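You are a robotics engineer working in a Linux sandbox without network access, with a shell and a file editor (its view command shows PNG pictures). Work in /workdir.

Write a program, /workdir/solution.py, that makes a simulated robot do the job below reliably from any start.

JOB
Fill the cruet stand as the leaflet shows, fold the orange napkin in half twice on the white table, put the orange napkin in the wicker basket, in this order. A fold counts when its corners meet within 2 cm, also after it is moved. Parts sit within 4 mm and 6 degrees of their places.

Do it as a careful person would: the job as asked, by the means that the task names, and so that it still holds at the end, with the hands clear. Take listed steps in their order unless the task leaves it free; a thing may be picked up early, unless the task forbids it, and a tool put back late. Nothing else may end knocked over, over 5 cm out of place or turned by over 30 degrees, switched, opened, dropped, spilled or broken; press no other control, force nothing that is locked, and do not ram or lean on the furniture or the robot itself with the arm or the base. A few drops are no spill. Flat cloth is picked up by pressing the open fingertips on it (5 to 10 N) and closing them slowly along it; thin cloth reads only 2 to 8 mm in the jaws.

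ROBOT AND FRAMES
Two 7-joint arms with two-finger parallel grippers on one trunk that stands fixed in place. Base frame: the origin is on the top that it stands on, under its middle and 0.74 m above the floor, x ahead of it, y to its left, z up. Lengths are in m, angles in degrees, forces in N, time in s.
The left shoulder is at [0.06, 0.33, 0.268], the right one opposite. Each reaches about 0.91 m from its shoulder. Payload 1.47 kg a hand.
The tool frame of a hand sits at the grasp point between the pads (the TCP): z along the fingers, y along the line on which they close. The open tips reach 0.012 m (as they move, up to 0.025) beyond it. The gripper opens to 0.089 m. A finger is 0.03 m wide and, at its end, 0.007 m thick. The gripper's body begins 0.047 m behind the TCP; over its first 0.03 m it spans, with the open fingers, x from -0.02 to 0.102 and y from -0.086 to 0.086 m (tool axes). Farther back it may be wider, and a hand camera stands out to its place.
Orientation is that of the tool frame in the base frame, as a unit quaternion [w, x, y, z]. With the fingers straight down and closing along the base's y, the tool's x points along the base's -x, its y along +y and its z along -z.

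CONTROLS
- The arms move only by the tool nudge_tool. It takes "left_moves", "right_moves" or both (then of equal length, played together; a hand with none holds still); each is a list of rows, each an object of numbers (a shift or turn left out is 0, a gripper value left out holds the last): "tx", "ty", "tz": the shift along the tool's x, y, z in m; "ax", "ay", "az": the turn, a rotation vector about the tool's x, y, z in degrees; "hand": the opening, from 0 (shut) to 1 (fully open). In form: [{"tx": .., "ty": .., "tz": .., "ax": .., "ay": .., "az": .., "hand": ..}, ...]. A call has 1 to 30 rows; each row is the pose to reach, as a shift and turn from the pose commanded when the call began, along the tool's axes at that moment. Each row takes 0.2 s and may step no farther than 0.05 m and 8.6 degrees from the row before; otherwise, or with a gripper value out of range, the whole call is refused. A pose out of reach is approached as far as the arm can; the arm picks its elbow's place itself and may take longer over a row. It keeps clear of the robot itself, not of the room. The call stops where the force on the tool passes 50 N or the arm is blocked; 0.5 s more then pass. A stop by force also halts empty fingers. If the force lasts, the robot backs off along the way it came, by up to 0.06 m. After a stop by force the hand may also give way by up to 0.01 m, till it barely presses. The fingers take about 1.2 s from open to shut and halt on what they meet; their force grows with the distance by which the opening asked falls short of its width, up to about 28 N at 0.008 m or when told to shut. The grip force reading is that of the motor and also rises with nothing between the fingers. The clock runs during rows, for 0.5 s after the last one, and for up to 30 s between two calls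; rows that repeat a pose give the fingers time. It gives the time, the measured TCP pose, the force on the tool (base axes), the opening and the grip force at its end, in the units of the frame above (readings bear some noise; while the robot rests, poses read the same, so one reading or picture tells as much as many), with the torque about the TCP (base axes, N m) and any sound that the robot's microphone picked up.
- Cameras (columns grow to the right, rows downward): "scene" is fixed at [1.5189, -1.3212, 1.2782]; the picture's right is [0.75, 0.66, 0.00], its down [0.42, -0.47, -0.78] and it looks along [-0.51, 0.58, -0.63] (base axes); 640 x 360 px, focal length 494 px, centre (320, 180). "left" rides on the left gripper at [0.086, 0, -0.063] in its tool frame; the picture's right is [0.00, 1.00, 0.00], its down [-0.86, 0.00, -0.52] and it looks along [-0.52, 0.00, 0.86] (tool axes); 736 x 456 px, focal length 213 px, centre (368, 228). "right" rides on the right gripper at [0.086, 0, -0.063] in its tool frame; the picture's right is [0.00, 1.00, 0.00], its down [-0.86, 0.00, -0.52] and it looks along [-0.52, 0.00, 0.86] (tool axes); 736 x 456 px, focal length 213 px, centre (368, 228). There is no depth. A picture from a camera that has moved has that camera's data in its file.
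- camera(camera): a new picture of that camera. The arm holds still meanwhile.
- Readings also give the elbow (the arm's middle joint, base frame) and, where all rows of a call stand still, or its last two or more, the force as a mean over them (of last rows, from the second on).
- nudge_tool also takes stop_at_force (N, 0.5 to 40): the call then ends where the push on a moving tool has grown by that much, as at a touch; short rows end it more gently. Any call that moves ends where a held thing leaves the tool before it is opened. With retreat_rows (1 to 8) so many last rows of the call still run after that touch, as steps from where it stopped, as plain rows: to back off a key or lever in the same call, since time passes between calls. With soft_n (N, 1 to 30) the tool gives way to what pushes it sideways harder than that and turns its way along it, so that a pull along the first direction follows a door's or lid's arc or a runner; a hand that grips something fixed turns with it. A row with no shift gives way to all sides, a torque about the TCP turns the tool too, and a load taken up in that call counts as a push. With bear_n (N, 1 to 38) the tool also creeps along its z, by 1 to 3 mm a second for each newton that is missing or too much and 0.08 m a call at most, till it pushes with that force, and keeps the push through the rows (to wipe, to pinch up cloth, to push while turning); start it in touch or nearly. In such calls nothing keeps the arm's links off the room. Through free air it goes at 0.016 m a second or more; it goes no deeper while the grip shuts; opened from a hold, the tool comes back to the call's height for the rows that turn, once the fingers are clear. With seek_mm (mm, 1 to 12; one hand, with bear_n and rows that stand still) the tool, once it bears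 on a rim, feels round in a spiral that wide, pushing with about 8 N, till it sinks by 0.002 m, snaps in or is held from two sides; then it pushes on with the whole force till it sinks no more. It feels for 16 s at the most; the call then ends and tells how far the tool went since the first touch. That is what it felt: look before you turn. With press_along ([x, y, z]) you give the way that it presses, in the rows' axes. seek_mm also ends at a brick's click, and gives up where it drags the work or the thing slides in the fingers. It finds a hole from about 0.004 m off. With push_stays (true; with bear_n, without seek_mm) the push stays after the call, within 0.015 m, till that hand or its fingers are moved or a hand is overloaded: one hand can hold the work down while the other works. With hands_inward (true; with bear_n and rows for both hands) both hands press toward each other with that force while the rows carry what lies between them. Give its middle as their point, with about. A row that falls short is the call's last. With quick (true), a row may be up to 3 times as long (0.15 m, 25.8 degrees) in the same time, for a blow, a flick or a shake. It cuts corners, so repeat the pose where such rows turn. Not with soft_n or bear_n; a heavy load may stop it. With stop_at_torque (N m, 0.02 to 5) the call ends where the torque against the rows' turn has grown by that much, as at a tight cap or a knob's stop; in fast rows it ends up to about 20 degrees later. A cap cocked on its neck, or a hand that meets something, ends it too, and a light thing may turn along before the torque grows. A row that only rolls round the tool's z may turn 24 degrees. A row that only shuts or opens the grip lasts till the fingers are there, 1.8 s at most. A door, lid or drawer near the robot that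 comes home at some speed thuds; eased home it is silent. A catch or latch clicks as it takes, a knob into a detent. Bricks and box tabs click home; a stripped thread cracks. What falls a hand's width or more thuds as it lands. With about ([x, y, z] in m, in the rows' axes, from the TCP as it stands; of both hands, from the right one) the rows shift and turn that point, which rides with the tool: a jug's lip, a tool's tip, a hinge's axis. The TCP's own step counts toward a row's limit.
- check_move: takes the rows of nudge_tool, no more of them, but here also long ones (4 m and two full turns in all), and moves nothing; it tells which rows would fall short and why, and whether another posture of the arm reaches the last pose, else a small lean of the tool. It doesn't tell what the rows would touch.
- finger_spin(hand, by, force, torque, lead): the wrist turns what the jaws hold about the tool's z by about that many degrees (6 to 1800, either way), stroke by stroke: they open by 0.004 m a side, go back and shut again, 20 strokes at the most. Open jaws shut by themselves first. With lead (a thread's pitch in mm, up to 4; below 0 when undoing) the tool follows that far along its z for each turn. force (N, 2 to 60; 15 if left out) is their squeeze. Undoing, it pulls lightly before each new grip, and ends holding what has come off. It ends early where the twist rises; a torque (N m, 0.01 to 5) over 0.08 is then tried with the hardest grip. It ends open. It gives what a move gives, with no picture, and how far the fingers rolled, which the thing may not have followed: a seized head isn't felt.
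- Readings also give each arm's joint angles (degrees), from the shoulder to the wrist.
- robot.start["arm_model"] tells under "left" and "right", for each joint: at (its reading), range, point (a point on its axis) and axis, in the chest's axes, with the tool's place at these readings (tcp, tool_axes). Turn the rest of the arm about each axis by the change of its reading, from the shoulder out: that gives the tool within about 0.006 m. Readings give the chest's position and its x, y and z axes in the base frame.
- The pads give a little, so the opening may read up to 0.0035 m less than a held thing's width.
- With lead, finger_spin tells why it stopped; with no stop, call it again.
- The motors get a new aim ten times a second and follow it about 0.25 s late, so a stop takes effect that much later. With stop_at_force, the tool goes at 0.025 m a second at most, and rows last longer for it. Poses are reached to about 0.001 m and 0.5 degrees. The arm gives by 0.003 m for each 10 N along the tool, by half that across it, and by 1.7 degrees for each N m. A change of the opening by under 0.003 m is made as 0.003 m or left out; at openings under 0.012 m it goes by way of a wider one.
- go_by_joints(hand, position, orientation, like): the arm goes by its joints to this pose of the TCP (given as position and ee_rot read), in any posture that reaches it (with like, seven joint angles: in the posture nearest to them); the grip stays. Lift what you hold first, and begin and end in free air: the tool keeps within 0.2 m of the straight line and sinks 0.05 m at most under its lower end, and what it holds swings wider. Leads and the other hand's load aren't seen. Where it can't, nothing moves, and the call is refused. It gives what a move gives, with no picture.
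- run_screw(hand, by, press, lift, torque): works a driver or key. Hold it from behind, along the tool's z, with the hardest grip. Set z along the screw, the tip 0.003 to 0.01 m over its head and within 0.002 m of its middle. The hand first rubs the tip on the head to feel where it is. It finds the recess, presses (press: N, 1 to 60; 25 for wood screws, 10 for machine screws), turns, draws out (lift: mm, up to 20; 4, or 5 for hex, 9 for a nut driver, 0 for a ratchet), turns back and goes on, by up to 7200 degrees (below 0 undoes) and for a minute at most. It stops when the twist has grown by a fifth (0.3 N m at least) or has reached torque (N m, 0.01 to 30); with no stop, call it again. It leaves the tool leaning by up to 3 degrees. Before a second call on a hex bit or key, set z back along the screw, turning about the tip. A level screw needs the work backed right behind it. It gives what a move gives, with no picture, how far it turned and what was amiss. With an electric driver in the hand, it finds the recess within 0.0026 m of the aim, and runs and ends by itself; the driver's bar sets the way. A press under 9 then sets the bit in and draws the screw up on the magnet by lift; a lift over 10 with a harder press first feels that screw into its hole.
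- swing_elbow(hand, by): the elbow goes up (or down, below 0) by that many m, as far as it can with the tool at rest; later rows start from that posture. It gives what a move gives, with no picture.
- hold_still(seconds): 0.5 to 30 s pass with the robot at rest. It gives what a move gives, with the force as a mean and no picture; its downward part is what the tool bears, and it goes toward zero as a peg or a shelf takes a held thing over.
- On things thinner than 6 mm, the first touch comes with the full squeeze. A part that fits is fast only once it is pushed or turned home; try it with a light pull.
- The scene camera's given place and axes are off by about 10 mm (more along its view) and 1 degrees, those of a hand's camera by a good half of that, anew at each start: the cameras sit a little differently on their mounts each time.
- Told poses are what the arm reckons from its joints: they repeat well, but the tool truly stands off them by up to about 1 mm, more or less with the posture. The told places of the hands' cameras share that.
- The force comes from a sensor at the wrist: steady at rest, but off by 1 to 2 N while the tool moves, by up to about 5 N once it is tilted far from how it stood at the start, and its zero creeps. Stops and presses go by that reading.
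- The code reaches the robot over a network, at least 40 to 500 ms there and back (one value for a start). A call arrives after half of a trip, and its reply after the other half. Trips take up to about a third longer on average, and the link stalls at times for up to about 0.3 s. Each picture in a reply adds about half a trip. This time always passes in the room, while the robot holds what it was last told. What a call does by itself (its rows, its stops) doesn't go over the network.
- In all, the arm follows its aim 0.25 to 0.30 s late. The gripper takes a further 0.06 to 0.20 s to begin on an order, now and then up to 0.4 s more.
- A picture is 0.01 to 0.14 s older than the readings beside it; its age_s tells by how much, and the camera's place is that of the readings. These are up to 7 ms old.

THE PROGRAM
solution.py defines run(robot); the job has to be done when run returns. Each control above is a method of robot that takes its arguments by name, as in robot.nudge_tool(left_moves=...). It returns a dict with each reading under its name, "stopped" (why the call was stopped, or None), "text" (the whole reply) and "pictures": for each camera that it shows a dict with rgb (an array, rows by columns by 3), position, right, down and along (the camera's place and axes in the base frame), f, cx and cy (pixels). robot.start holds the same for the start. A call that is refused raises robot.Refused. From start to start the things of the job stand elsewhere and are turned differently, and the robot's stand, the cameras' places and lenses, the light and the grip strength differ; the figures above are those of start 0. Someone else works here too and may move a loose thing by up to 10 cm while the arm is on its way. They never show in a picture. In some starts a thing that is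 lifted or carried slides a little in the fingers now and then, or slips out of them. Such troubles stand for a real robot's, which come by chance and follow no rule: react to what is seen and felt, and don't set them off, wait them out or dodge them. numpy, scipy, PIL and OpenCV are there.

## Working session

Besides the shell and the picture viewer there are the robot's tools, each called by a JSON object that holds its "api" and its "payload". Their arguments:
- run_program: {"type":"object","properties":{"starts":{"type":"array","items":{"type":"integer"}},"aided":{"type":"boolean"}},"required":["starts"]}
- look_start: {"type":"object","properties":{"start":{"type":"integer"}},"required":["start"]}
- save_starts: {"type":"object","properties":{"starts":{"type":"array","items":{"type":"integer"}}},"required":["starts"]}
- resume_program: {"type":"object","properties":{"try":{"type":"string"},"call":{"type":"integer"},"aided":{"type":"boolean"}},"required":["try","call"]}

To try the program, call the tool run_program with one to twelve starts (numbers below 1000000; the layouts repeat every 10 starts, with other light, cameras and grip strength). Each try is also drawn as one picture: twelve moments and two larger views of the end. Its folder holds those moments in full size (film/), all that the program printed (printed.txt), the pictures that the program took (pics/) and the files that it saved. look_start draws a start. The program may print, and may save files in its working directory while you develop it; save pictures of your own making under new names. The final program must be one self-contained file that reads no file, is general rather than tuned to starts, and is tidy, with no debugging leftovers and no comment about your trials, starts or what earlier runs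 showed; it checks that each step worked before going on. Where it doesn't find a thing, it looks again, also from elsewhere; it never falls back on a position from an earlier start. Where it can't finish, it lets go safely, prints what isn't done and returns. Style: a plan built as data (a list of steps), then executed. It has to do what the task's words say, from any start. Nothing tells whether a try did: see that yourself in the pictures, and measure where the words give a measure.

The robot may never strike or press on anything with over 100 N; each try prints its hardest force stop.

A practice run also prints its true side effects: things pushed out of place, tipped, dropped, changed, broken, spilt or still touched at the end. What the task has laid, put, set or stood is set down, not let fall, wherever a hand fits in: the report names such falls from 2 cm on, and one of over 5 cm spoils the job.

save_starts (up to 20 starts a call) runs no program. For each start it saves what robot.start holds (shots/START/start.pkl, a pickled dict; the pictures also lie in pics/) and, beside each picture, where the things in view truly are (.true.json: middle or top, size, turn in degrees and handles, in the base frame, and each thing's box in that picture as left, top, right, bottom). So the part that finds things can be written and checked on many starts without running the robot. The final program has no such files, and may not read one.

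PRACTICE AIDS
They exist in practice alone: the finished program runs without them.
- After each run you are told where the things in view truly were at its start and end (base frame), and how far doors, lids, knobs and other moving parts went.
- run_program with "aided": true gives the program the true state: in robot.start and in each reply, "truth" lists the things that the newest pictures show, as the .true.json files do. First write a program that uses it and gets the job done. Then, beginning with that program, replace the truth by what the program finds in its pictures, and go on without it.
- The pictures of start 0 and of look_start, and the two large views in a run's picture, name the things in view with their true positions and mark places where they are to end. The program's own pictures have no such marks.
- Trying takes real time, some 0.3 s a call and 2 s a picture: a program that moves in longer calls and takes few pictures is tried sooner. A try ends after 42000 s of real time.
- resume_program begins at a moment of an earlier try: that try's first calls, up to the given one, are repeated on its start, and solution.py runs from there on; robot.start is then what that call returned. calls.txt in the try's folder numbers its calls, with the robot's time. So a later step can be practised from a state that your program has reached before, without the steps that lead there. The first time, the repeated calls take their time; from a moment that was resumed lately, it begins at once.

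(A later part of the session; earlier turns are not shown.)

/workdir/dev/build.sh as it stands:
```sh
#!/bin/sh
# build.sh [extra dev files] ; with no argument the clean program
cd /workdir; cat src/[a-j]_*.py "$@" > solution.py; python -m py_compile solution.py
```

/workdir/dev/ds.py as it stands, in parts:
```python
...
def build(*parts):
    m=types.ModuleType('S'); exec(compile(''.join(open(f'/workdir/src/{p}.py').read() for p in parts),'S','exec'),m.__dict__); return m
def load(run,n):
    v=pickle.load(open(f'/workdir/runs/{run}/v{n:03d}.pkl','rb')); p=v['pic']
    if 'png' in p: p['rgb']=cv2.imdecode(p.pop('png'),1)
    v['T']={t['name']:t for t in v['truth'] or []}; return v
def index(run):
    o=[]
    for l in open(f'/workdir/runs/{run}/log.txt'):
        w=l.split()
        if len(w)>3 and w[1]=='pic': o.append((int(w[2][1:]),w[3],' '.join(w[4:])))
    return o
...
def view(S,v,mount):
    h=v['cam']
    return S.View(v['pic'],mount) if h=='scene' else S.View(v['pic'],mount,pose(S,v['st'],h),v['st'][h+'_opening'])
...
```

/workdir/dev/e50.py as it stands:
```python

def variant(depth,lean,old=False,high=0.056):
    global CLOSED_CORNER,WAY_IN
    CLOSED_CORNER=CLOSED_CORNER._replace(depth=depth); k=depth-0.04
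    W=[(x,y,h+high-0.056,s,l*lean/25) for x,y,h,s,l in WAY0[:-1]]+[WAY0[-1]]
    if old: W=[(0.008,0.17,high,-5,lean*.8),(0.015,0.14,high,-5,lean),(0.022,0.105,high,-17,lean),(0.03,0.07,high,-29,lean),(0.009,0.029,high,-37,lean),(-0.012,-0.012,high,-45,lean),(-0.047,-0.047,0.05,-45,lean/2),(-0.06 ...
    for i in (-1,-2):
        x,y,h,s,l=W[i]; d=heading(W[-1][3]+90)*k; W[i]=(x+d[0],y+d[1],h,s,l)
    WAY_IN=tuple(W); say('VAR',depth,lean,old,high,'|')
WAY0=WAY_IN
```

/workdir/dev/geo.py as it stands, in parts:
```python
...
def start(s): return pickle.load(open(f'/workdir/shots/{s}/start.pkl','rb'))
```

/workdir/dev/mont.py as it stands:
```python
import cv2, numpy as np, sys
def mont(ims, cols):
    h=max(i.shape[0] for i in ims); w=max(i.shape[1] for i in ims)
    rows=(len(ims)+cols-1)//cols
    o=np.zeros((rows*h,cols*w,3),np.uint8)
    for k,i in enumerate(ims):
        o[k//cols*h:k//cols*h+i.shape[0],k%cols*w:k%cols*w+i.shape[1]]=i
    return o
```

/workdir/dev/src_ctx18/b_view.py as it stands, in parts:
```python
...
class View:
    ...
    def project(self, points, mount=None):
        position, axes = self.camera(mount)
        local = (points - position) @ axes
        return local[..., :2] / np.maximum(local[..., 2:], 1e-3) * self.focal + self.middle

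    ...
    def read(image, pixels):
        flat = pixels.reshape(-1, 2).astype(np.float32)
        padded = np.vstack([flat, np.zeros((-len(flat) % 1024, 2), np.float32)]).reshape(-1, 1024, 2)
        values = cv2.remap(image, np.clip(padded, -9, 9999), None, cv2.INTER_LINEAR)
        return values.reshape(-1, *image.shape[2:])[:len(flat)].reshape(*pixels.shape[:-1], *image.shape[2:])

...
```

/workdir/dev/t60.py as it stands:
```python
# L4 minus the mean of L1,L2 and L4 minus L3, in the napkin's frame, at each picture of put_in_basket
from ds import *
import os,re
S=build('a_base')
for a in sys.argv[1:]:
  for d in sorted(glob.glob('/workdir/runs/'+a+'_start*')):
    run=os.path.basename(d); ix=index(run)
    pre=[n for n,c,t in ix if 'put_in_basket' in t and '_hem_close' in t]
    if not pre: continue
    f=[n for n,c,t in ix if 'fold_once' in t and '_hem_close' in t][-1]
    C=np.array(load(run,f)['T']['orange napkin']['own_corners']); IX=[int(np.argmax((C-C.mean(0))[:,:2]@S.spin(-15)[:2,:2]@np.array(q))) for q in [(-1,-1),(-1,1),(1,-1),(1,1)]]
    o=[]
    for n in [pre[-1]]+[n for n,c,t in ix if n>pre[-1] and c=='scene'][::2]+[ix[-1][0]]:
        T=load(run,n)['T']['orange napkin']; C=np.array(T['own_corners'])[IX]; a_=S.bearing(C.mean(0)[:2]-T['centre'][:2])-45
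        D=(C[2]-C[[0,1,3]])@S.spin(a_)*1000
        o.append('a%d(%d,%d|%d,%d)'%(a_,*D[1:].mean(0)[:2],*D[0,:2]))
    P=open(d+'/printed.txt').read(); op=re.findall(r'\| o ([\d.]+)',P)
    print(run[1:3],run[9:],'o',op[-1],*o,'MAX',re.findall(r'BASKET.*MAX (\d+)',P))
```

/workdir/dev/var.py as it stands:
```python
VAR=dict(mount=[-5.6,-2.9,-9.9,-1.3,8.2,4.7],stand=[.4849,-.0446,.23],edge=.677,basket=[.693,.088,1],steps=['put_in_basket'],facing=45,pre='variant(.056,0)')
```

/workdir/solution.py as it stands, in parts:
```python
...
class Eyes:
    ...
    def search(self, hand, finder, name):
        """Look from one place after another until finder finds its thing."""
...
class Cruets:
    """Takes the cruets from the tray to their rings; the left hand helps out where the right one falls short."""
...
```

View /tmp/a.png

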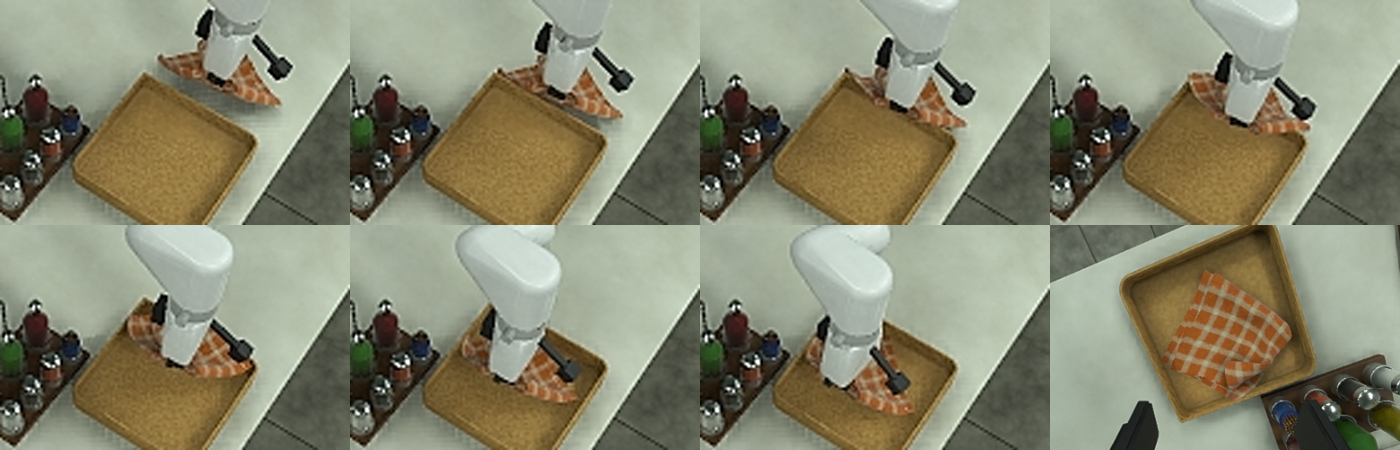

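```bash
cd /workdir/dev; python - <<'E'
s=open('t60.py').read()
s=s.replace("    f=[n for n,c,t in ix if 'fold_once' in t and '_hem_close' in t][-1]\n    C=","    f=[n for n,c,t in ix if 'fold_once' in t and '_hem_close' in t][-1:]\n    IX=[3,2,0,1]\n    if f: f=f[0]; C=").replace("c=='scene'][::2]","c=='scene'][::(2 if len(sys.argv)>2 or f else 1)]")
open('t60.py','w').write(s)
E
python t60.py 088; python t60.py 079 080 081 084 085
```

```text
88 101 o 3.5 a41(0,0|1,-6) a45(0,-1|0,-7) a59(-3,0|0,-6) a60(-3,0|-1,-6) a62(-16,1|-1,-6) a64(-15,3|-1,-6) a65(-16,3|2,-4) a61(-9,13|0,-2) a50(-22,7|0,-2) a43(-19,4|2,-3) MAX ['22']Traceback (most recent call last):
  File "/workdir/dev/t60.py", line 19, in <module>
    print(run[1:3],run[9:],'o',op[-1],*o,'MAX',re.findall(r'BASKET.*MAX (\d+)',P))
                               ~~^^^^
IndexError: list index out of range
```

```bash
cd /workdir; cat > dev/e51.py <<'E'

import os,re
Cruets.survey=lambda s:None; Cruets.put_in_stand=lambda s,c:None
_m=re.search(r'start(\d+)',os.getcwd()); START=int(_m.group(1)) if _m else 0
_run2=run
def run(robot):
    k=START if _m else int(robot.start['left_position'][0]*1e4)
    exec(VAR[k//10%len(VAR)],globals()); _run2(robot)
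E
echo "VAR=['variant(.043,10,True)','variant(.043,10)']" > dev/var.py; dev/build.sh dev/hooks2.py dev/var.py dev/e50.py dev/e51.py; python -c "import ast;ast.parse(open('solution.py').read())"
```

```text
(no output)
```

{"api": "run_program", "payload": {"starts": [60,61,62,63,64,68,70,71,72,73,74,78], "aided": true}}

```text
start 60: the program ran to its end; ended at 268 s after 148 calls; force stops 0; side effects: none; picture: runs/089_start60/film.png
truly, at the start (base frame, m): cruet stand middle [0.485, -0.145, 0.082], turned 90.0 degrees; table oil bottle middle [0.676, -0.338, 0.068], turned 80.0 degrees; green sauce bottle middle [0.765, -0.353, 0.068], turned 80.0 degrees; table vinegar bottle middle [0.587, -0.323, 0.068], turned 80.0 degrees; table salt shaker middle [0.629, -0.406, 0.037], turned 80.0 degrees; table pepper shaker middle [0.767, -0.429, 0.037], turned 80.0 degrees; table paprika shaker middle [0.56, -0.395, 0.037], turned 80.0 degrees; toothpick holder middle [0.698, -0.418, 0.037], turned 80.0 degrees; orange napkin middle [0.663, 0.375, 0.0], its own corners [[0.838, 0.196, 0.001], [0.839, 0.539, 0.001], [0.497, 0.547, 0.001], [0.496, 0.203, 0.001]], 100% lying open; white table top [0.39, -0.025, 0.0], turned 90.0 degrees; wicker basket inside top [0.7, 0.006, 0.004], turned 94.0 degrees; cruet leaflet middle [0.229, -0.368, 0.133], turned 86.0 degrees
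truly, at the end (base frame, m): cruet stand middle [0.485, -0.145, 0.082], turned 90.0 degrees; table oil bottle middle [0.676, -0.338, 0.068], turned 80.0 degrees; green sauce bottle middle [0.765, -0.353, 0.068], turned 80.0 degrees; table vinegar bottle middle [0.587, -0.323, 0.068], turned 80.0 degrees; table salt shaker middle [0.629, -0.406, 0.037], turned 80.0 degrees; table pepper shaker middle [0.767, -0.429, 0.037], turned 80.0 degrees; table paprika shaker middle [0.56, -0.395, 0.037], turned 80.0 degrees; toothpick holder middle [0.698, -0.418, 0.037], turned 80.0 degrees; orange napkin middle [0.696, -0.006, 0.008], its own corners [[0.777, 0.074, 0.007], [0.772, 0.079, 0.005], [0.776, 0.079, 0.006], [0.771, 0.075, 0.007]], 27% lying open; white table top [0.39, -0.025, 0.0], turned 90.0 degrees; wicker basket inside top [0.7, 0.006, 0.004], turned 94.0 degrees; wicker basket middle [0.7, 0.006, 0.019], turned 94.0 degrees; cruet leaflet middle [0.229, -0.368, 0.133], turned 86.0 degrees; brown cruet tray middle [0.671, -0.371, 0.006], turned 80.0 degrees
truly, parts that move: burger press plunger slides from 0 (shut) to 85 (open) mm: -0 at the start, -0 to -0 on the way, -0 at the end; salad spinner basket turns from 0 (shut) to 360 (open) degrees: -0 at the start, -0 to -0 on the way, -0 at the end; salad spinner lid turns from 0 (shut) to 105 (open) degrees: -0 at the start, -0 to -0 on the way, -0 at the end
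The stand is filled, and the napkin lies folded in the basket.
VAR 0.043 10 True 0.056 | o 2.5 2.5  F1 R (-1,6) L (5,-1) | o 4.0  F2 (-1,5) (5,-1) (0,0) MAX 8 z 31 | o 9.5  BASKET (-6,1) (-1,5) (-5,5) MAX 7 z 36 |

start 61: the program ran to its end; ended at 306 s after 146 calls; force stops 0; side effects: none; picture: runs/089_start61/film.png
truly, at the start (base frame, m): cruet stand middle [0.485, -0.045, 0.082], turned 90.0 degrees; table oil bottle middle [0.684, -0.261, 0.068], turned 88.0 degrees; green sauce bottle middle [0.774, -0.265, 0.068], turned 88.0 degrees; table vinegar bottle middle [0.594, -0.257, 0.068], turned 88.0 degrees; table salt shaker middle [0.646, -0.334, 0.037], turned 88.0 degrees; table pepper shaker middle [0.786, -0.34, 0.037], turned 88.0 degrees; table paprika shaker middle [0.576, -0.331, 0.037], turned 88.0 degrees; toothpick holder middle [0.716, -0.337, 0.037], turned 88.0 degrees; orange napkin middle [0.612, 0.437, 0.0], its own corners [[0.8, 0.272, 0.001], [0.774, 0.615, 0.001], [0.433, 0.595, 0.001], [0.459, 0.253, 0.001]], 100% lying open; white table top [0.39, 0.075, 0.0], turned 90.0 degrees; wicker basket inside top [0.693, 0.088, 0.004], turned 91.0 degrees; cruet leaflet middle [0.27, -0.297, 0.133], turned 90.0 degrees
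truly, at the end (base frame, m): cruet stand middle [0.485, -0.045, 0.082], turned 90.0 degrees; table oil bottle middle [0.684, -0.261, 0.068], turned 88.0 degrees; green sauce bottle middle [0.774, -0.265, 0.068], turned 88.0 degrees; table vinegar bottle middle [0.594, -0.257, 0.068], turned 88.0 degrees; table salt shaker middle [0.646, -0.334, 0.037], turned 88.0 degrees; table pepper shaker middle [0.786, -0.34, 0.037], turned 88.0 degrees; table paprika shaker middle [0.576, -0.331, 0.037], turned 88.0 degrees; toothpick holder middle [0.716, -0.337, 0.037], turned 88.0 degrees; orange napkin middle [0.677, 0.083, 0.008], its own corners [[0.754, 0.161, 0.007], [0.746, 0.175, 0.005], [0.751, 0.174, 0.007], [0.745, 0.173, 0.007]], 26% lying open; white table top [0.39, 0.075, 0.0], turned 90.0 degrees; wicker basket inside top [0.693, 0.088, 0.004], turned 91.0 degrees; wicker basket middle [0.693, 0.088, 0.019], turned 91.0 degrees; cruet leaflet middle [0.27, -0.297, 0.133], turned 90.0 degrees; brown cruet tray middle [0.682, -0.294, 0.006], turned 88.0 degrees
truly, parts that move: burger press plunger slides from 0 (shut) to 85 (open) mm: -0 at the start, -0 to -0 on the way, -0 at the end; salad spinner basket turns from 0 (shut) to 360 (open) degrees: -0 at the start, -0 to -0 on the way, -0 at the end; salad spinner lid turns from 0 (shut) to 105 (open) degrees: -0 at the start, -0 to -0 on the way, -0 at the end
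The stand is filled, and the napkin lies folded in the basket.
VAR 0.043 10 True 0.056 | o 2.2 2.5  F1 R (-4,3) L (9,-5) | o 4.0  F2 (-1,6) (4,1) (-5,5) MAX 9 z 31 | o 4.0  BASKET (-9,12) (-3,13) (-8,14) MAX 16 z 32 |

start 62: the program ran to its end; ended at 293 s after 152 calls; force stops 0; side effects: none; picture: runs/089_start62/film.png
truly, at the start (base frame, m): cruet stand middle [0.485, -0.249, 0.082], turned 91.0 degrees; table oil bottle middle [0.639, -0.441, 0.068], turned 93.0 degrees; green sauce bottle middle [0.729, -0.436, 0.068], turned 93.0 degrees; table vinegar bottle middle [0.549, -0.446, 0.068], turned 93.0 degrees; table salt shaker middle [0.608, -0.518, 0.037], turned 93.0 degrees; table pepper shaker middle [0.748, -0.51, 0.037], turned 93.0 degrees; table paprika shaker middle [0.538, -0.521, 0.037], turned 93.0 degrees; toothpick holder middle [0.678, -0.514, 0.037], turned 93.0 degrees; orange napkin middle [0.619, 0.246, 0.0], its own corners [[0.805, 0.078, 0.001], [0.784, 0.421, 0.001], [0.442, 0.407, 0.001], [0.463, 0.064, 0.001]], 100% lying open; white table top [0.39, -0.125, 0.0], turned 90.0 degrees; wicker basket inside top [0.699, -0.117, 0.004], turned 88.0 degrees; cruet leaflet middle [0.239, -0.46, 0.133], turned 93.0 degrees
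truly, at the end (base frame, m): cruet stand middle [0.485, -0.249, 0.082], turned 91.0 degrees; table oil bottle middle [0.639, -0.441, 0.068], turned 93.0 degrees; green sauce bottle middle [0.729, -0.436, 0.068], turned 93.0 degrees; table vinegar bottle middle [0.549, -0.446, 0.068], turned 93.0 degrees; table salt shaker middle [0.608, -0.518, 0.037], turned 93.0 degrees; table pepper shaker middle [0.748, -0.51, 0.037], turned 93.0 degrees; table paprika shaker middle [0.538, -0.521, 0.037], turned 93.0 degrees; toothpick holder middle [0.678, -0.514, 0.037], turned 93.0 degrees; orange napkin middle [0.687, -0.136, 0.008], its own corners [[0.775, -0.065, 0.007], [0.772, -0.059, 0.005], [0.774, -0.06, 0.006], [0.767, -0.061, 0.007]], 26% lying open; white table top [0.39, -0.125, 0.0], turned 90.0 degrees; wicker basket inside top [0.699, -0.117, 0.004], turned 88.0 degrees; wicker basket middle [0.699, -0.117, 0.019], turned 88.0 degrees; brown cruet tray middle [0.641, -0.474, 0.006], turned 93.0 degrees; cruet leaflet middle [0.239, -0.46, 0.133], turned 93.0 degrees
truly, parts that move: burger press plunger slides from 0 (shut) to 85 (open) mm: -0 at the start, -0 to -0 on the way, -0 at the end; salad spinner basket turns from 0 (shut) to 360 (open) degrees: -0 at the start, -0 to -0 on the way, -0 at the end; salad spinner lid turns from 0 (shut) to 105 (open) degrees: -0 at the start, -0 to -0 on the way, -0 at the end
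The stand is filled, and the napkin lies folded in the basket.
VAR 0.043 10 True 0.056 | o 2.1 2.3  F1 R (-4,4) L (8,-3) | o 5.3  F2 (-3,5) (3,0) (-4,3) MAX 7 z 30 | o 4.0  BASKET (-8,4) (-1,5) (-3,6) MAX 8 z 35 |

start 63: the program ran to its end; ended at 251 s after 142 calls; force stops 0; side effects: none; picture: runs/089_start63/film.png
truly, at the start (base frame, m): cruet stand middle [0.466, 0.052, 0.082], turned 91.0 degrees; table oil bottle middle [0.665, -0.168, 0.068], turned 87.0 degrees; green sauce bottle middle [0.755, -0.174, 0.068], turned 87.0 degrees; table vinegar bottle middle [0.575, -0.163, 0.068], turned 87.0 degrees; table salt shaker middle [0.626, -0.241, 0.037], turned 87.0 degrees; table pepper shaker middle [0.766, -0.249, 0.037], turned 87.0 degrees; table paprika shaker middle [0.556, -0.237, 0.037], turned 87.0 degrees; toothpick holder middle [0.696, -0.245, 0.037], turned 87.0 degrees; orange napkin middle [0.645, 0.561, 0.0], its own corners [[0.838, 0.402, 0.001], [0.802, 0.743, 0.001], [0.461, 0.714, 0.001], [0.497, 0.372, 0.001]], 100% lying open; white table top [0.39, 0.175, 0.0], turned 90.0 degrees; wicker basket inside top [0.71, 0.126, 0.004], turned 93.0 degrees
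truly, at the end (base frame, m): cruet stand middle [0.466, 0.052, 0.082], turned 91.0 degrees; table oil bottle middle [0.665, -0.168, 0.068], turned 87.0 degrees; green sauce bottle middle [0.755, -0.174, 0.068], turned 87.0 degrees; table vinegar bottle middle [0.575, -0.163, 0.068], turned 87.0 degrees; table salt shaker middle [0.626, -0.241, 0.037], turned 87.0 degrees; table pepper shaker middle [0.766, -0.249, 0.037], turned 87.0 degrees; table paprika shaker middle [0.556, -0.237, 0.037], turned 87.0 degrees; toothpick holder middle [0.696, -0.245, 0.037], turned 87.0 degrees; orange napkin middle [0.7, 0.116, 0.008], its own corners [[0.777, 0.192, 0.008], [0.777, 0.202, 0.005], [0.782, 0.203, 0.006], [0.772, 0.205, 0.007]], 27% lying open; white table top [0.39, 0.175, 0.0], turned 90.0 degrees; wicker basket inside top [0.71, 0.125, 0.004], turned 93.0 degrees; wicker basket middle [0.71, 0.125, 0.019], turned 93.0 degrees; cruet leaflet middle [0.258, -0.163, 0.133], turned 97.0 degrees; brown cruet tray middle [0.663, -0.201, 0.006], turned 87.0 degrees
truly, parts that move: burger press plunger slides from 0 (shut) to 85 (open) mm: -0 at the start, -0 to -0 on the way, -0 at the end; salad spinner basket turns from 0 (shut) to 360 (open) degrees: -0 at the start, -0 to -0 on the way, -0 at the end; salad spinner lid turns from 0 (shut) to 105 (open) degrees: -0 at the start, -0 to -0 on the way, -0 at the end
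The stand is filled, and the napkin lies folded in the basket.
VAR 0.043 10 True 0.056 | o 2.4 2.4  F1 R (-2,6) L (8,-2) | o 4.1  F2 (-1,6) (4,-1) (-4,2) MAX 8 z 31 | o 6.8  BASKET (-5,13) (5,11) (0,10) MAX 13 z 35 |

start 64: the program ran to its end; ended at 272 s after 148 calls; force stops 0; side effects: none; picture: runs/089_start64/film.png
truly, at the start (base frame, m): cruet stand middle [0.485, 0.005, 0.082], turned 90.0 degrees; table oil bottle middle [0.636, -0.18, 0.068], turned 98.0 degrees; green sauce bottle middle [0.725, -0.168, 0.068], turned 98.0 degrees; table vinegar bottle middle [0.547, -0.192, 0.068], turned 98.0 degrees; table salt shaker middle [0.611, -0.259, 0.037], turned 98.0 degrees; table pepper shaker middle [0.75, -0.241, 0.037], turned 98.0 degrees; table paprika shaker middle [0.542, -0.268, 0.037], turned 98.0 degrees; toothpick holder middle [0.68, -0.25, 0.037], turned 98.0 degrees; orange napkin middle [0.647, 0.527, 0.0], its own corners [[0.813, 0.34, 0.001], [0.83, 0.683, 0.001], [0.489, 0.707, 0.001], [0.472, 0.364, 0.001]], 100% lying open; white table top [0.39, 0.125, 0.0], turned 90.0 degrees; wicker basket inside top [0.699, 0.159, 0.004], turned 95.0 degrees
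truly, at the end (base frame, m): cruet stand middle [0.485, 0.005, 0.082], turned 90.0 degrees; table oil bottle middle [0.636, -0.18, 0.068], turned 98.0 degrees; green sauce bottle middle [0.725, -0.168, 0.068], turned 98.0 degrees; table vinegar bottle middle [0.547, -0.192, 0.068], turned 98.0 degrees; table salt shaker middle [0.611, -0.259, 0.037], turned 98.0 degrees; table pepper shaker middle [0.75, -0.241, 0.037], turned 98.0 degrees; table paprika shaker middle [0.542, -0.268, 0.037], turned 98.0 degrees; toothpick holder middle [0.68, -0.25, 0.037], turned 98.0 degrees; orange napkin middle [0.698, 0.145, 0.008], its own corners [[0.782, 0.213, 0.007], [0.777, 0.229, 0.005], [0.782, 0.229, 0.006], [0.773, 0.228, 0.007]], 27% lying open; white table top [0.39, 0.125, 0.0], turned 90.0 degrees; wicker basket inside top [0.699, 0.159, 0.004], turned 95.0 degrees; wicker basket middle [0.699, 0.159, 0.019], turned 95.0 degrees; cruet leaflet middle [0.252, -0.215, 0.133], turned 87.0 degrees; brown cruet tray middle [0.64, -0.213, 0.006], turned 98.0 degrees
truly, parts that move: burger press plunger slides from 0 (shut) to 85 (open) mm: -0 at the start, -0 to -0 on the way, -0 at the end; salad spinner basket turns from 0 (shut) to 360 (open) degrees: -0 at the start, -0 to -0 on the way, -0 at the end; salad spinner lid turns from 0 (shut) to 105 (open) degrees: -0 at the start, -0 to -0 on the way, -0 at the end
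The stand is filled, and the napkin lies folded in the basket.
VAR 0.043 10 True 0.056 | o 2.4 1.9  F1 R (-6,0) L (10,-5) | o 4.3  F2 (-4,7) (4,-1) (-5,5) MAX 11 z 31 | o 9.2  BASKET (-9,15) (0,16) (-5,16) MAX 17 z 36 |

start 68: the program ran to its end; ended at 266 s after 150 calls; force stops 0; side effects: none; picture: runs/089_start68/film.png
truly, at the start (base frame, m): cruet stand middle [0.472, -0.242, 0.082], turned 89.0 degrees; table oil bottle middle [0.676, -0.435, 0.068], turned 96.0 degrees; green sauce bottle middle [0.765, -0.425, 0.068], turned 96.0 degrees; table vinegar bottle middle [0.586, -0.445, 0.068], turned 96.0 degrees; table salt shaker middle [0.649, -0.514, 0.037], turned 96.0 degrees; table pepper shaker middle [0.788, -0.498, 0.037], turned 96.0 degrees; table paprika shaker middle [0.58, -0.521, 0.037], turned 96.0 degrees; toothpick holder middle [0.719, -0.506, 0.037], turned 96.0 degrees; orange napkin middle [0.638, 0.286, 0.0], its own corners [[0.808, 0.102, 0.001], [0.818, 0.445, 0.001], [0.477, 0.463, 0.001], [0.466, 0.119, 0.001]], 100% lying open; white table top [0.39, -0.125, 0.0], turned 90.0 degrees; wicker basket inside top [0.697, -0.11, 0.004], turned 100.0 degrees; cruet leaflet middle [0.269, -0.472, 0.133], turned 95.0 degrees
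truly, at the end (base frame, m): cruet stand middle [0.472, -0.242, 0.082], turned 89.0 degrees; table oil bottle middle [0.676, -0.435, 0.068], turned 96.0 degrees; green sauce bottle middle [0.765, -0.425, 0.068], turned 96.0 degrees; table vinegar bottle middle [0.586, -0.445, 0.068], turned 96.0 degrees; table salt shaker middle [0.649, -0.514, 0.037], turned 96.0 degrees; table pepper shaker middle [0.788, -0.498, 0.037], turned 96.0 degrees; table paprika shaker middle [0.58, -0.521, 0.037], turned 96.0 degrees; toothpick holder middle [0.719, -0.506, 0.037], turned 96.0 degrees; orange napkin middle [0.689, -0.136, 0.009], its own corners [[0.763, -0.052, 0.007], [0.761, -0.047, 0.005], [0.765, -0.048, 0.006], [0.756, -0.048, 0.007]], 26% lying open; white table top [0.39, -0.125, 0.0], turned 90.0 degrees; wicker basket inside top [0.697, -0.111, 0.004], turned 100.0 degrees; wicker basket middle [0.697, -0.111, 0.019], turned 100.0 degrees; cruet leaflet middle [0.269, -0.472, 0.133], turned 95.0 degrees; brown cruet tray middle [0.679, -0.468, 0.006], turned 96.0 degrees
truly, parts that move: burger press plunger slides from 0 (shut) to 85 (open) mm: -0 at the start, -0 to -0 on the way, -0 at the end; salad spinner basket turns from 0 (shut) to 360 (open) degrees: -0 at the start, -0 to -0 on the way, -0 at the end; salad spinner lid turns from 0 (shut) to 105 (open) degrees: -0 at the start, -0 to -0 on the way, -0 at the end
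The stand is filled, and the napkin lies folded in the basket.
VAR 0.043 10 True 0.056 | o 2.4 2.0  F1 R (-8,2,7) L (7,-4) | o 4.4  F2 (-6,6) (3,-1) (-4,4) MAX 11 z 31 | o 3.2  BASKET (-7,4) (2,4) (-2,5) MAX 9 z 40 |

start 70: the program ran to its end; ended at 316 s after 146 calls; force stops 0; side effects: none; picture: runs/089_start70/film.png
truly, at the start (base frame, m): cruet stand middle [0.485, -0.145, 0.082], turned 90.0 degrees; table oil bottle middle [0.676, -0.338, 0.068], turned 81.0 degrees; green sauce bottle middle [0.765, -0.353, 0.068], turned 81.0 degrees; table vinegar bottle middle [0.587, -0.323, 0.068], turned 81.0 degrees; table salt shaker middle [0.629, -0.406, 0.037], turned 81.0 degrees; table pepper shaker middle [0.767, -0.429, 0.037], turned 81.0 degrees; table paprika shaker middle [0.56, -0.394, 0.037], turned 81.0 degrees; toothpick holder middle [0.698, -0.418, 0.037], turned 81.0 degrees; orange napkin middle [0.663, 0.375, 0.0], its own corners [[0.838, 0.196, 0.001], [0.839, 0.54, 0.001], [0.497, 0.547, 0.001], [0.496, 0.203, 0.001]], 100% lying open; white table top [0.39, -0.025, 0.0], turned 90.0 degrees; wicker basket inside top [0.7, 0.006, 0.004], turned 94.0 degrees; cruet leaflet middle [0.229, -0.368, 0.133], turned 86.0 degrees
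truly, at the end (base frame, m): cruet stand middle [0.485, -0.145, 0.082], turned 90.0 degrees; table oil bottle middle [0.676, -0.338, 0.068], turned 81.0 degrees; green sauce bottle middle [0.765, -0.353, 0.068], turned 81.0 degrees; table vinegar bottle middle [0.587, -0.323, 0.068], turned 81.0 degrees; table salt shaker middle [0.629, -0.406, 0.037], turned 81.0 degrees; table pepper shaker middle [0.767, -0.429, 0.037], turned 81.0 degrees; table paprika shaker middle [0.56, -0.394, 0.037], turned 81.0 degrees; toothpick holder middle [0.698, -0.418, 0.037], turned 81.0 degrees; orange napkin middle [0.701, 0.004, 0.008], its own corners [[0.752, 0.102, 0.007], [0.756, 0.106, 0.005], [0.757, 0.107, 0.006], [0.746, 0.107, 0.007]], 27% lying open; white table top [0.39, -0.025, 0.0], turned 90.0 degrees; wicker basket inside top [0.7, 0.006, 0.004], turned 94.0 degrees; wicker basket middle [0.7, 0.006, 0.019], turned 94.0 degrees; cruet leaflet middle [0.229, -0.368, 0.133], turned 86.0 degrees; brown cruet tray middle [0.671, -0.37, 0.006], turned 81.0 degrees
truly, parts that move: burger press plunger slides from 0 (shut) to 85 (open) mm: -0 at the start, -0 to -0 on the way, -0 at the end; salad spinner basket turns from 0 (shut) to 360 (open) degrees: -0 at the start, -0 to -0 on the way, -0 at the end; salad spinner lid turns from 0 (shut) to 105 (open) degrees: -0 at the start, -0 to -0 on the way, -0 at the end; salad spinner crank turns from 0 (shut) to 360 (open) degrees: -0 at the start, -0 to -0 on the way, -0 at the end
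The stand is filled, and the napkin lies folded in the basket.
VAR 0.043 10 False 0.056 | o 2.0 2.3  F1 R (-4,4) L (8,-4) | o 4.0  F2 (-2,7) (4,-1) (-3,4) MAX 10 z 31 | o 12.1  BASKET (-6,5) (5,5) (4,4) MAX 11 z 38 |

start 71: the program ran to its end; ended at 263 s after 150 calls; force stops 0; side effects: none; picture: runs/089_start71/film.png
truly, at the start (base frame, m): cruet stand middle [0.485, -0.045, 0.082], turned 90.0 degrees; table oil bottle middle [0.684, -0.261, 0.068], turned 88.0 degrees; green sauce bottle middle [0.774, -0.265, 0.068], turned 88.0 degrees; table vinegar bottle middle [0.594, -0.257, 0.068], turned 88.0 degrees; table salt shaker middle [0.646, -0.334, 0.037], turned 88.0 degrees; table pepper shaker middle [0.786, -0.34, 0.037], turned 88.0 degrees; table paprika shaker middle [0.576, -0.331, 0.037], turned 88.0 degrees; toothpick holder middle [0.716, -0.337, 0.037], turned 88.0 degrees; orange napkin middle [0.612, 0.437, 0.0], its own corners [[0.8, 0.272, 0.001], [0.774, 0.615, 0.001], [0.433, 0.595, 0.001], [0.459, 0.253, 0.001]], 100% lying open; white table top [0.39, 0.075, 0.0], turned 90.0 degrees; wicker basket inside top [0.693, 0.088, 0.004], turned 91.0 degrees; cruet leaflet middle [0.27, -0.297, 0.133], turned 90.0 degrees
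truly, at the end (base frame, m): cruet stand middle [0.485, -0.045, 0.082], turned 90.0 degrees; table oil bottle middle [0.683, -0.264, 0.068], turned 89.0 degrees; green sauce bottle middle [0.773, -0.266, 0.068], turned 89.0 degrees; table vinegar bottle middle [0.593, -0.262, 0.068], turned 89.0 degrees; table salt shaker middle [0.646, -0.338, 0.037], turned 89.0 degrees; table pepper shaker middle [0.786, -0.342, 0.037], turned 89.0 degrees; table paprika shaker middle [0.576, -0.337, 0.037], turned 89.0 degrees; toothpick holder middle [0.716, -0.34, 0.037], turned 89.0 degrees; orange napkin middle [0.685, 0.093, 0.011], its own corners [[0.715, 0.198, 0.003], [0.709, 0.197, 0.001], [0.716, 0.198, 0.002], [0.707, 0.199, 0.002]], 23% lying open; white table top [0.39, 0.075, 0.0], turned 90.0 degrees; wicker basket inside top [0.691, -0.086, 0.004], turned 98.0 degrees; wicker basket middle [0.691, -0.086, 0.019], turned 98.0 degrees; cruet leaflet middle [0.27, -0.297, 0.133], turned 90.0 degrees; brown cruet tray middle [0.682, -0.297, 0.006], turned 89.0 degrees
truly, parts that move: burger press plunger slides from 0 (shut) to 85 (open) mm: -0 at the start, -0 to -0 on the way, -0 at the end; salad spinner lid turns from 0 (shut) to 105 (open) degrees: -0 at the start, -0 to -0 on the way, -0 at the end; salad spinner basket turns from 0 (shut) to 360 (open) degrees: -0 at the start, -0 to -0 on the way, -0 at the end
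Could not put the napkin in the basket: the left hand fell short of its goal
Not done: put the napkin in the basket
VAR 0.043 10 False 0.056 | o 2.4 2.0  F1 R (-5,4) L (7,-3) | o 4.1  F2 (-5,7) (2,-1) (-4,2) MAX 10 z 32 | o 8.8  BASKET (-7,3) (2,1) (-5,0) MAX 9 z 62 |

start 72: the program ran to its end; ended at 337 s after 160 calls; force stops 0; side effects: none; picture: runs/089_start72/film.png
truly, at the start (base frame, m): cruet stand middle [0.485, -0.249, 0.082], turned 91.0 degrees; table oil bottle middle [0.639, -0.441, 0.068], turned 93.0 degrees; green sauce bottle middle [0.729, -0.436, 0.068], turned 93.0 degrees; table vinegar bottle middle [0.549, -0.446, 0.068], turned 93.0 degrees; table salt shaker middle [0.608, -0.518, 0.037], turned 93.0 degrees; table pepper shaker middle [0.748, -0.51, 0.037], turned 93.0 degrees; table paprika shaker middle [0.538, -0.521, 0.037], turned 93.0 degrees; toothpick holder middle [0.678, -0.514, 0.037], turned 93.0 degrees; orange napkin middle [0.619, 0.246, 0.0], its own corners [[0.805, 0.078, 0.001], [0.784, 0.421, 0.001], [0.442, 0.407, 0.001], [0.463, 0.064, 0.001]], 100% lying open; white table top [0.39, -0.125, 0.0], turned 90.0 degrees; wicker basket inside top [0.699, -0.117, 0.004], turned 88.0 degrees; cruet leaflet middle [0.239, -0.46, 0.133], turned 93.0 degrees
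truly, at the end (base frame, m): cruet stand middle [0.485, -0.249, 0.082], turned 91.0 degrees; table oil bottle middle [0.639, -0.441, 0.068], turned 93.0 degrees; green sauce bottle middle [0.729, -0.436, 0.068], turned 93.0 degrees; table vinegar bottle middle [0.549, -0.446, 0.068], turned 93.0 degrees; table salt shaker middle [0.608, -0.518, 0.037], turned 93.0 degrees; table pepper shaker middle [0.748, -0.51, 0.037], turned 93.0 degrees; table paprika shaker middle [0.538, -0.521, 0.037], turned 93.0 degrees; toothpick holder middle [0.678, -0.514, 0.037], turned 93.0 degrees; orange napkin middle [0.696, -0.123, 0.007], its own corners [[0.754, -0.021, 0.006], [0.751, -0.018, 0.005], [0.749, -0.022, 0.006], [0.738, -0.023, 0.006]], 27% lying open; white table top [0.39, -0.125, 0.0], turned 90.0 degrees; wicker basket inside top [0.699, -0.117, 0.004], turned 88.0 degrees; wicker basket middle [0.699, -0.117, 0.019], turned 88.0 degrees; brown cruet tray middle [0.641, -0.474, 0.006], turned 93.0 degrees; cruet leaflet middle [0.239, -0.46, 0.133], turned 93.0 degrees
truly, parts that move: burger press plunger slides from 0 (shut) to 85 (open) mm: -0 at the start, -0 to -0 on the way, -0 at the end; salad spinner basket turns from 0 (shut) to 360 (open) degrees: -0 at the start, -0 to -0 on the way, -0 at the end; salad spinner lid turns from 0 (shut) to 105 (open) degrees: -0 at the start, -0 to -0 on the way, -0 at the end
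The stand is filled, and the napkin lies folded in the basket.
VAR 0.043 10 False 0.056 | o 2.0 2.0  F1 R (-10,2) L (4,-7) | o 4.0  F2 (-11,6) (0,-5) (-4,1) MAX 15 z 29 | o 3.6  BASKET (-16,-2) (-5,-1) (-3,3) MAX 16 z 28 |

start 73: the program ran to its end; ended at 256 s after 150 calls; force stops 0; side effects: none; picture: runs/089_start73/film.png
truly, at the start (base frame, m): cruet stand middle [0.466, 0.052, 0.082], turned 91.0 degrees; table oil bottle middle [0.665, -0.168, 0.068], turned 87.0 degrees; green sauce bottle middle [0.755, -0.174, 0.068], turned 87.0 degrees; table vinegar bottle middle [0.575, -0.163, 0.068], turned 87.0 degrees; table salt shaker middle [0.626, -0.241, 0.037], turned 87.0 degrees; table pepper shaker middle [0.766, -0.249, 0.037], turned 87.0 degrees; table paprika shaker middle [0.556, -0.237, 0.037], turned 87.0 degrees; toothpick holder middle [0.696, -0.245, 0.037], turned 87.0 degrees; orange napkin middle [0.645, 0.561, 0.0], its own corners [[0.838, 0.402, 0.001], [0.802, 0.743, 0.001], [0.461, 0.714, 0.001], [0.497, 0.372, 0.001]], 100% lying open; white table top [0.39, 0.175, 0.0], turned 90.0 degrees; wicker basket inside top [0.71, 0.126, 0.004], turned 93.0 degrees
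truly, at the end (base frame, m): cruet stand middle [0.466, 0.052, 0.082], turned 91.0 degrees; table oil bottle middle [0.665, -0.168, 0.068], turned 87.0 degrees; green sauce bottle middle [0.755, -0.174, 0.068], turned 87.0 degrees; table vinegar bottle middle [0.575, -0.163, 0.068], turned 87.0 degrees; table salt shaker middle [0.626, -0.241, 0.037], turned 87.0 degrees; table pepper shaker middle [0.766, -0.249, 0.037], turned 87.0 degrees; table paprika shaker middle [0.556, -0.237, 0.037], turned 87.0 degrees; toothpick holder middle [0.696, -0.245, 0.037], turned 87.0 degrees; orange napkin middle [0.703, 0.131, 0.009], its own corners [[0.738, 0.228, 0.007], [0.748, 0.243, 0.005], [0.749, 0.243, 0.007], [0.731, 0.235, 0.007]], 27% lying open; white table top [0.39, 0.175, 0.0], turned 90.0 degrees; wicker basket inside top [0.71, 0.126, 0.004], turned 93.0 degrees; wicker basket middle [0.71, 0.126, 0.019], turned 93.0 degrees; cruet leaflet middle [0.258, -0.163, 0.133], turned 97.0 degrees; brown cruet tray middle [0.663, -0.201, 0.006], turned 87.0 degrees
truly, parts that move: burger press plunger slides from 0 (shut) to 85 (open) mm: -0 at the start, -0 to -0 on the way, -0 at the end; salad spinner basket turns from 0 (shut) to 360 (open) degrees: -0 at the start, -0 to -0 on the way, -0 at the end; salad spinner lid turns from 0 (shut) to 105 (open) degrees: -0 at the start, -0 to -0 on the way, -0 at the end
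The stand is filled, and the napkin lies folded in the basket.
VAR 0.043 10 False 0.056 | o 2.0 2.0  F1 R (-7,0,7) L (10,-6) | o 4.0  F2 (-4,7) (4,1) (-4,7) MAX 10 z 31 | o 3.2  BASKET (-7,7) (11,15) (10,15) MAX 19 z 33 |

start 74: the program ran to its end; ended at 249 s after 148 calls; force stops 0; side effects: none; picture: runs/089_start74/film.png
truly, at the start (base frame, m): cruet stand middle [0.485, 0.005, 0.082], turned 90.0 degrees; table oil bottle middle [0.636, -0.18, 0.068], turned 98.0 degrees; green sauce bottle middle [0.725, -0.168, 0.068], turned 98.0 degrees; table vinegar bottle middle [0.547, -0.192, 0.068], turned 98.0 degrees; table salt shaker middle [0.611, -0.259, 0.037], turned 98.0 degrees; table pepper shaker middle [0.75, -0.241, 0.037], turned 98.0 degrees; table paprika shaker middle [0.542, -0.268, 0.037], turned 98.0 degrees; toothpick holder middle [0.68, -0.25, 0.037], turned 98.0 degrees; orange napkin middle [0.647, 0.527, 0.0], its own corners [[0.813, 0.34, 0.001], [0.83, 0.683, 0.001], [0.489, 0.707, 0.001], [0.472, 0.364, 0.001]], 100% lying open; white table top [0.39, 0.125, 0.0], turned 90.0 degrees; wicker basket inside top [0.699, 0.159, 0.004], turned 95.0 degrees; cruet leaflet middle [0.252, -0.215, 0.133], turned 87.0 degrees
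truly, at the end (base frame, m): cruet stand middle [0.485, 0.005, 0.082], turned 90.0 degrees; table oil bottle middle [0.636, -0.18, 0.068], turned 98.0 degrees; green sauce bottle middle [0.725, -0.168, 0.068], turned 98.0 degrees; table vinegar bottle middle [0.547, -0.192, 0.068], turned 98.0 degrees; table salt shaker middle [0.611, -0.259, 0.037], turned 98.0 degrees; table pepper shaker middle [0.75, -0.241, 0.037], turned 98.0 degrees; table paprika shaker middle [0.542, -0.268, 0.037], turned 98.0 degrees; toothpick holder middle [0.68, -0.25, 0.037], turned 98.0 degrees; orange napkin middle [0.681, 0.159, 0.009], its own corners [[0.707, 0.264, 0.007], [0.71, 0.27, 0.005], [0.713, 0.272, 0.006], [0.701, 0.27, 0.006]], 26% lying open; white table top [0.39, 0.125, 0.0], turned 90.0 degrees; wicker basket inside top [0.699, 0.159, 0.004], turned 95.0 degrees; wicker basket middle [0.699, 0.159, 0.019], turned 95.0 degrees; cruet leaflet middle [0.252, -0.215, 0.133], turned 87.0 degrees; brown cruet tray middle [0.64, -0.213, 0.006], turned 98.0 degrees
truly, parts that move: burger press plunger slides from 0 (shut) to 85 (open) mm: -0 at the start, -0 to -0 on the way, -0 at the end; salad spinner basket turns from 0 (shut) to 360 (open) degrees: -0 at the start, -0 to -0 on the way, -0 at the end; salad spinner lid turns from 0 (shut) to 105 (open) degrees: -0 at the start, -0 to -0 on the way, -0 at the end
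The stand is filled, and the napkin lies folded in the basket.
VAR 0.043 10 False 0.056 | o 2.3 2.3  F1 R (-4,2) L (10,-4) | o 4.4  F2 (-3,7) (5,0) (-5,5) MAX 11 z 32 | o 4.8  BASKET (-6,6) (6,8) (3,6) MAX 12 z 35 |

start 78: the program ran to its end; ended at 289 s after 151 calls; force stops 0; side effects: none; picture: runs/089_start78/film.png
truly, at the start (base frame, m): cruet stand middle [0.472, -0.242, 0.082], turned 89.0 degrees; table oil bottle middle [0.676, -0.435, 0.068], turned 96.0 degrees; green sauce bottle middle [0.765, -0.425, 0.068], turned 96.0 degrees; table vinegar bottle middle [0.586, -0.445, 0.068], turned 96.0 degrees; table salt shaker middle [0.649, -0.514, 0.037], turned 96.0 degrees; table pepper shaker middle [0.788, -0.498, 0.037], turned 96.0 degrees; table paprika shaker middle [0.58, -0.521, 0.037], turned 96.0 degrees; toothpick holder middle [0.719, -0.506, 0.037], turned 96.0 degrees; orange napkin middle [0.638, 0.286, 0.0], its own corners [[0.808, 0.102, 0.001], [0.818, 0.445, 0.001], [0.477, 0.463, 0.001], [0.466, 0.119, 0.001]], 100% lying open; white table top [0.39, -0.125, 0.0], turned 90.0 degrees; wicker basket inside top [0.697, -0.11, 0.004], turned 100.0 degrees; cruet leaflet middle [0.269, -0.472, 0.133], turned 95.0 degrees
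truly, at the end (base frame, m): cruet stand middle [0.472, -0.242, 0.082], turned 89.0 degrees; table oil bottle middle [0.676, -0.435, 0.068], turned 96.0 degrees; green sauce bottle middle [0.765, -0.425, 0.068], turned 96.0 degrees; table vinegar bottle middle [0.586, -0.445, 0.068], turned 96.0 degrees; table salt shaker middle [0.649, -0.514, 0.037], turned 96.0 degrees; table pepper shaker middle [0.788, -0.498, 0.037], turned 96.0 degrees; table paprika shaker middle [0.58, -0.521, 0.037], turned 96.0 degrees; toothpick holder middle [0.719, -0.506, 0.037], turned 96.0 degrees; orange napkin middle [0.689, -0.112, 0.008], its own corners [[0.711, -0.002, 0.007], [0.715, -0.003, 0.005], [0.717, 0.001, 0.006], [0.708, 0.001, 0.006]], 27% lying open; white table top [0.39, -0.125, 0.0], turned 90.0 degrees; wicker basket inside top [0.697, -0.11, 0.004], turned 100.0 degrees; wicker basket middle [0.697, -0.11, 0.019], turned 100.0 degrees; cruet leaflet middle [0.269, -0.472, 0.133], turned 95.0 degrees; brown cruet tray middle [0.679, -0.468, 0.006], turned 96.0 degrees
truly, parts that move: burger press plunger slides from 0 (shut) to 85 (open) mm: -0 at the start, -0 to -0 on the way, -0 at the end; salad spinner basket turns from 0 (shut) to 360 (open) degrees: -0 at the start, -0 to -0 on the way, -0 at the end; salad spinner lid turns from 0 (shut) to 105 (open) degrees: -0 at the start, -0 to -0 on the way, -0 at the end
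The stand is filled, and the napkin lies folded in the basket.
VAR 0.043 10 False 0.056 | o 2.0 2.0  F1 R (-3,4) L (9,-3) | o 4.1  F2 (-2,6) (3,-2) (-6,2) MAX 9 z 31 | o 8.8  BASKET (-3,3) (6,3) (4,-1) MAX 9 z 34 |
```

```bash
cd /workdir/dev; grep -E "_draw_in" ../runs/089_start71/log.txt | cut -c1-150 | sed 's/put_in_basket\/_draw_in//' | cut -c1-105; cat > t61.py <<'E'
from ds import *
run=sys.argv[1]; ix=index(run)
sc=[n for n,c,t in ix if c=='scene' and '_draw_in' in t]; L=[]
S=build('a_base','b_view'); b=np.array(load(run,sc[0])['T']['wicker basket']['centre'])
for n in sc[:8]:
    v=load(run,n); V=view(S,v,np.zeros(6)); c=V.project(b+[0,.03,0]).astype(int)
    L.append(cv2.resize(v['pic']['rgb'][c[1]-50:c[1]+40,c[0]-70:c[0]+70,::-1],None,fx=2.5,fy=2.5,interpolation=cv2.INTER_CUBIC))
    print(v['T']['wicker basket']['centre'][:2],end=' ')
while len(L)<8: L.append(L[0]*0)
cv2.imwrite('/tmp/a.png',np.vstack([np.hstack(L[:4]),np.hstack(L[4:8])]))
E
python t61.py 089_start71; echo; python t60.py 089
```

```text
131 pic v029 scene 
132 245.0    L6 [0.6857, 0.3126, 0.0748] F[0.2, 0.1, 0.2] M[-0.01, 0.05, 0.02] o0.0075 g22.4 J[5.0, 39.7,
133 246.8    L5 [0.6883, 0.253, 0.0837] F[0.9, 0.0, 0.2] M[-0.01, 0.14, -0.02] o0.0031 g9.8 J[11.8, 35.0,
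134 pic v030 scene 
135 248.3    L3 [0.6899, 0.2202, 0.0841] F[1.1, 0.6, 0.4] M[-0.09, 0.19, -0.03] o0.0031 g9.7 J[15.4, 35.3
136 pic v031 scene 
137 249.9    L3 [0.6915, 0.1853, 0.0853] F[1.2, 0.5, -0.2] M[-0.07, 0.2, -0.04] o0.0031 g9.9 J[18.9, 36.8
138 pic v032 scene 
139 251.5    L3 [0.6928, 0.1523, 0.084] F[1.0, 0.5, 0.3] M[-0.03, 0.18, -0.04] o0.0031 g10.0 J[21.4, 38.7
140 pic v033 scene 
141 253.3    L4 [0.6911, 0.114, 0.0829] F[1.1, 0.9, 0.1] M[-0.06, 0.19, -0.05] o0.0031 g10.1 J[24.6, 40.8
142 pic v034 scene 
143 255.1    L4 [0.6813, 0.0685, 0.0833] F[1.4, 0.7, 0.5] M[-0.03, 0.19, -0.02] o0.0031 g9.6 J[28.0, 42.4
144 pic v035 scene 
145 256.9    L4 [0.662, 0.0373, 0.0781] F[1.4, 2.0, 2.4] M[0.04, 0.15, 0.01] o0.0037 g11.4 J[30.2, 41.9, 
146 pic v036 scene 
147 258.6    L4 [0.6622, 0.0281, 0.0654] F[0.1, 9.1, 27.5] M[0.28, -0.08, 0.03] o0.0027 g28.1 J[26.0, 49.
[0.693, 0.088] [0.693, 0.088] [0.693, 0.088] [0.695, 0.064] [0.699, 0.032] [0.702, -0.006] [0.699, -0.05] [0.693, -0.077] 
89 60 o 9.5 a45(-2,0|1,-5) a45(0,0|2,-3) a35(0,2|1,-2) a32(0,-2|2,-1) a9(2,-2|4,0) a1(2,-5|5,-1) MAX ['7']
89 61 o 4.0 a42(1,-2|1,-5) a42(1,-2|1,-5) a36(1,-2|2,-5) a26(4,-9|4,-11) a7(6,-8|9,-8) a5(4,-13|7,-12) MAX ['16']
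89 62 o 4.0 a39(1,-1|3,-4) a39(1,-1|4,-5) a38(1,0|5,-4) a18(2,-1|5,-3) a2(1,-4|6,-3) a-3(2,-5|8,-3) MAX ['8']
89 63 o 6.8 a44(0,0|0,-4) a44(0,-1|0,-6) a43(0,-4|1,-9) a26(0,-7|1,-9) a6(-2,-8|5,-8) a2(-2,-10|4,-13) MAX ['13']
89 64 o 9.2 a47(0,-1|4,-5) a48(1,0|3,-5) a41(0,-1|3,-5) a30(1,-7|5,-8) a5(2,-13|8,-11) a0(2,-15|9,-14) MAX ['17']
89 68 o 3.2 a52(0,-1|5,-5) a51(-1,-2|4,-6) a48(-1,-2|3,-5) a30(0,-2|4,-5) a6(-1,-4|5,-5) a5(0,-4|6,-4) MAX ['9']
89 70 o 12.1 a46(0,0|1,-6) a46(0,-2|2,-7) a34(0,-1|1,-6) a37(-2,-2|2,-6) a23(-5,-2|5,-5) a17(-5,-2|4,-6) MAX ['11']
89 71 o 8.8 a42(1,0|5,-6) a42(1,0|5,-6) a40(1,1|4,-5) a41(1,1|5,-4) a38(1,1|5,-5) a31(1,0|4,-5) MAX ['9']
89 72 o 3.6 a39(2,2|11,-5) a39(3,1|13,-5) a38(2,2|11,-4) a39(2,1|11,-4) a30(6,-3|14,-8) a17(3,-2|15,-3) MAX ['16']
89 73 o 3.2 a44(0,-3|3,-6) a46(-1,-4|1,-6) a46(-3,-8|1,-9) a47(-14,-7|-2,-7) a32(-6,1|7,-4) a25(-15,-9|3,-9) MAX ['19']
89 74 o 4.8 a46(0,-1|2,-7) a45(1,-3|3,-7) a47(-1,-7|0,-11) a51(-6,-7|0,-11) a42(-4,2|4,-5) a31(-7,-3|2,-8) MAX ['12']
89 78 o 8.8 a52(1,0|2,-5) a52(2,0|3,-6) a52(2,0|3,-6) a53(0,-1|1,-6) a44(-7,-1|0,-5) a32(-4,1|0,-4) MAX ['9']
```

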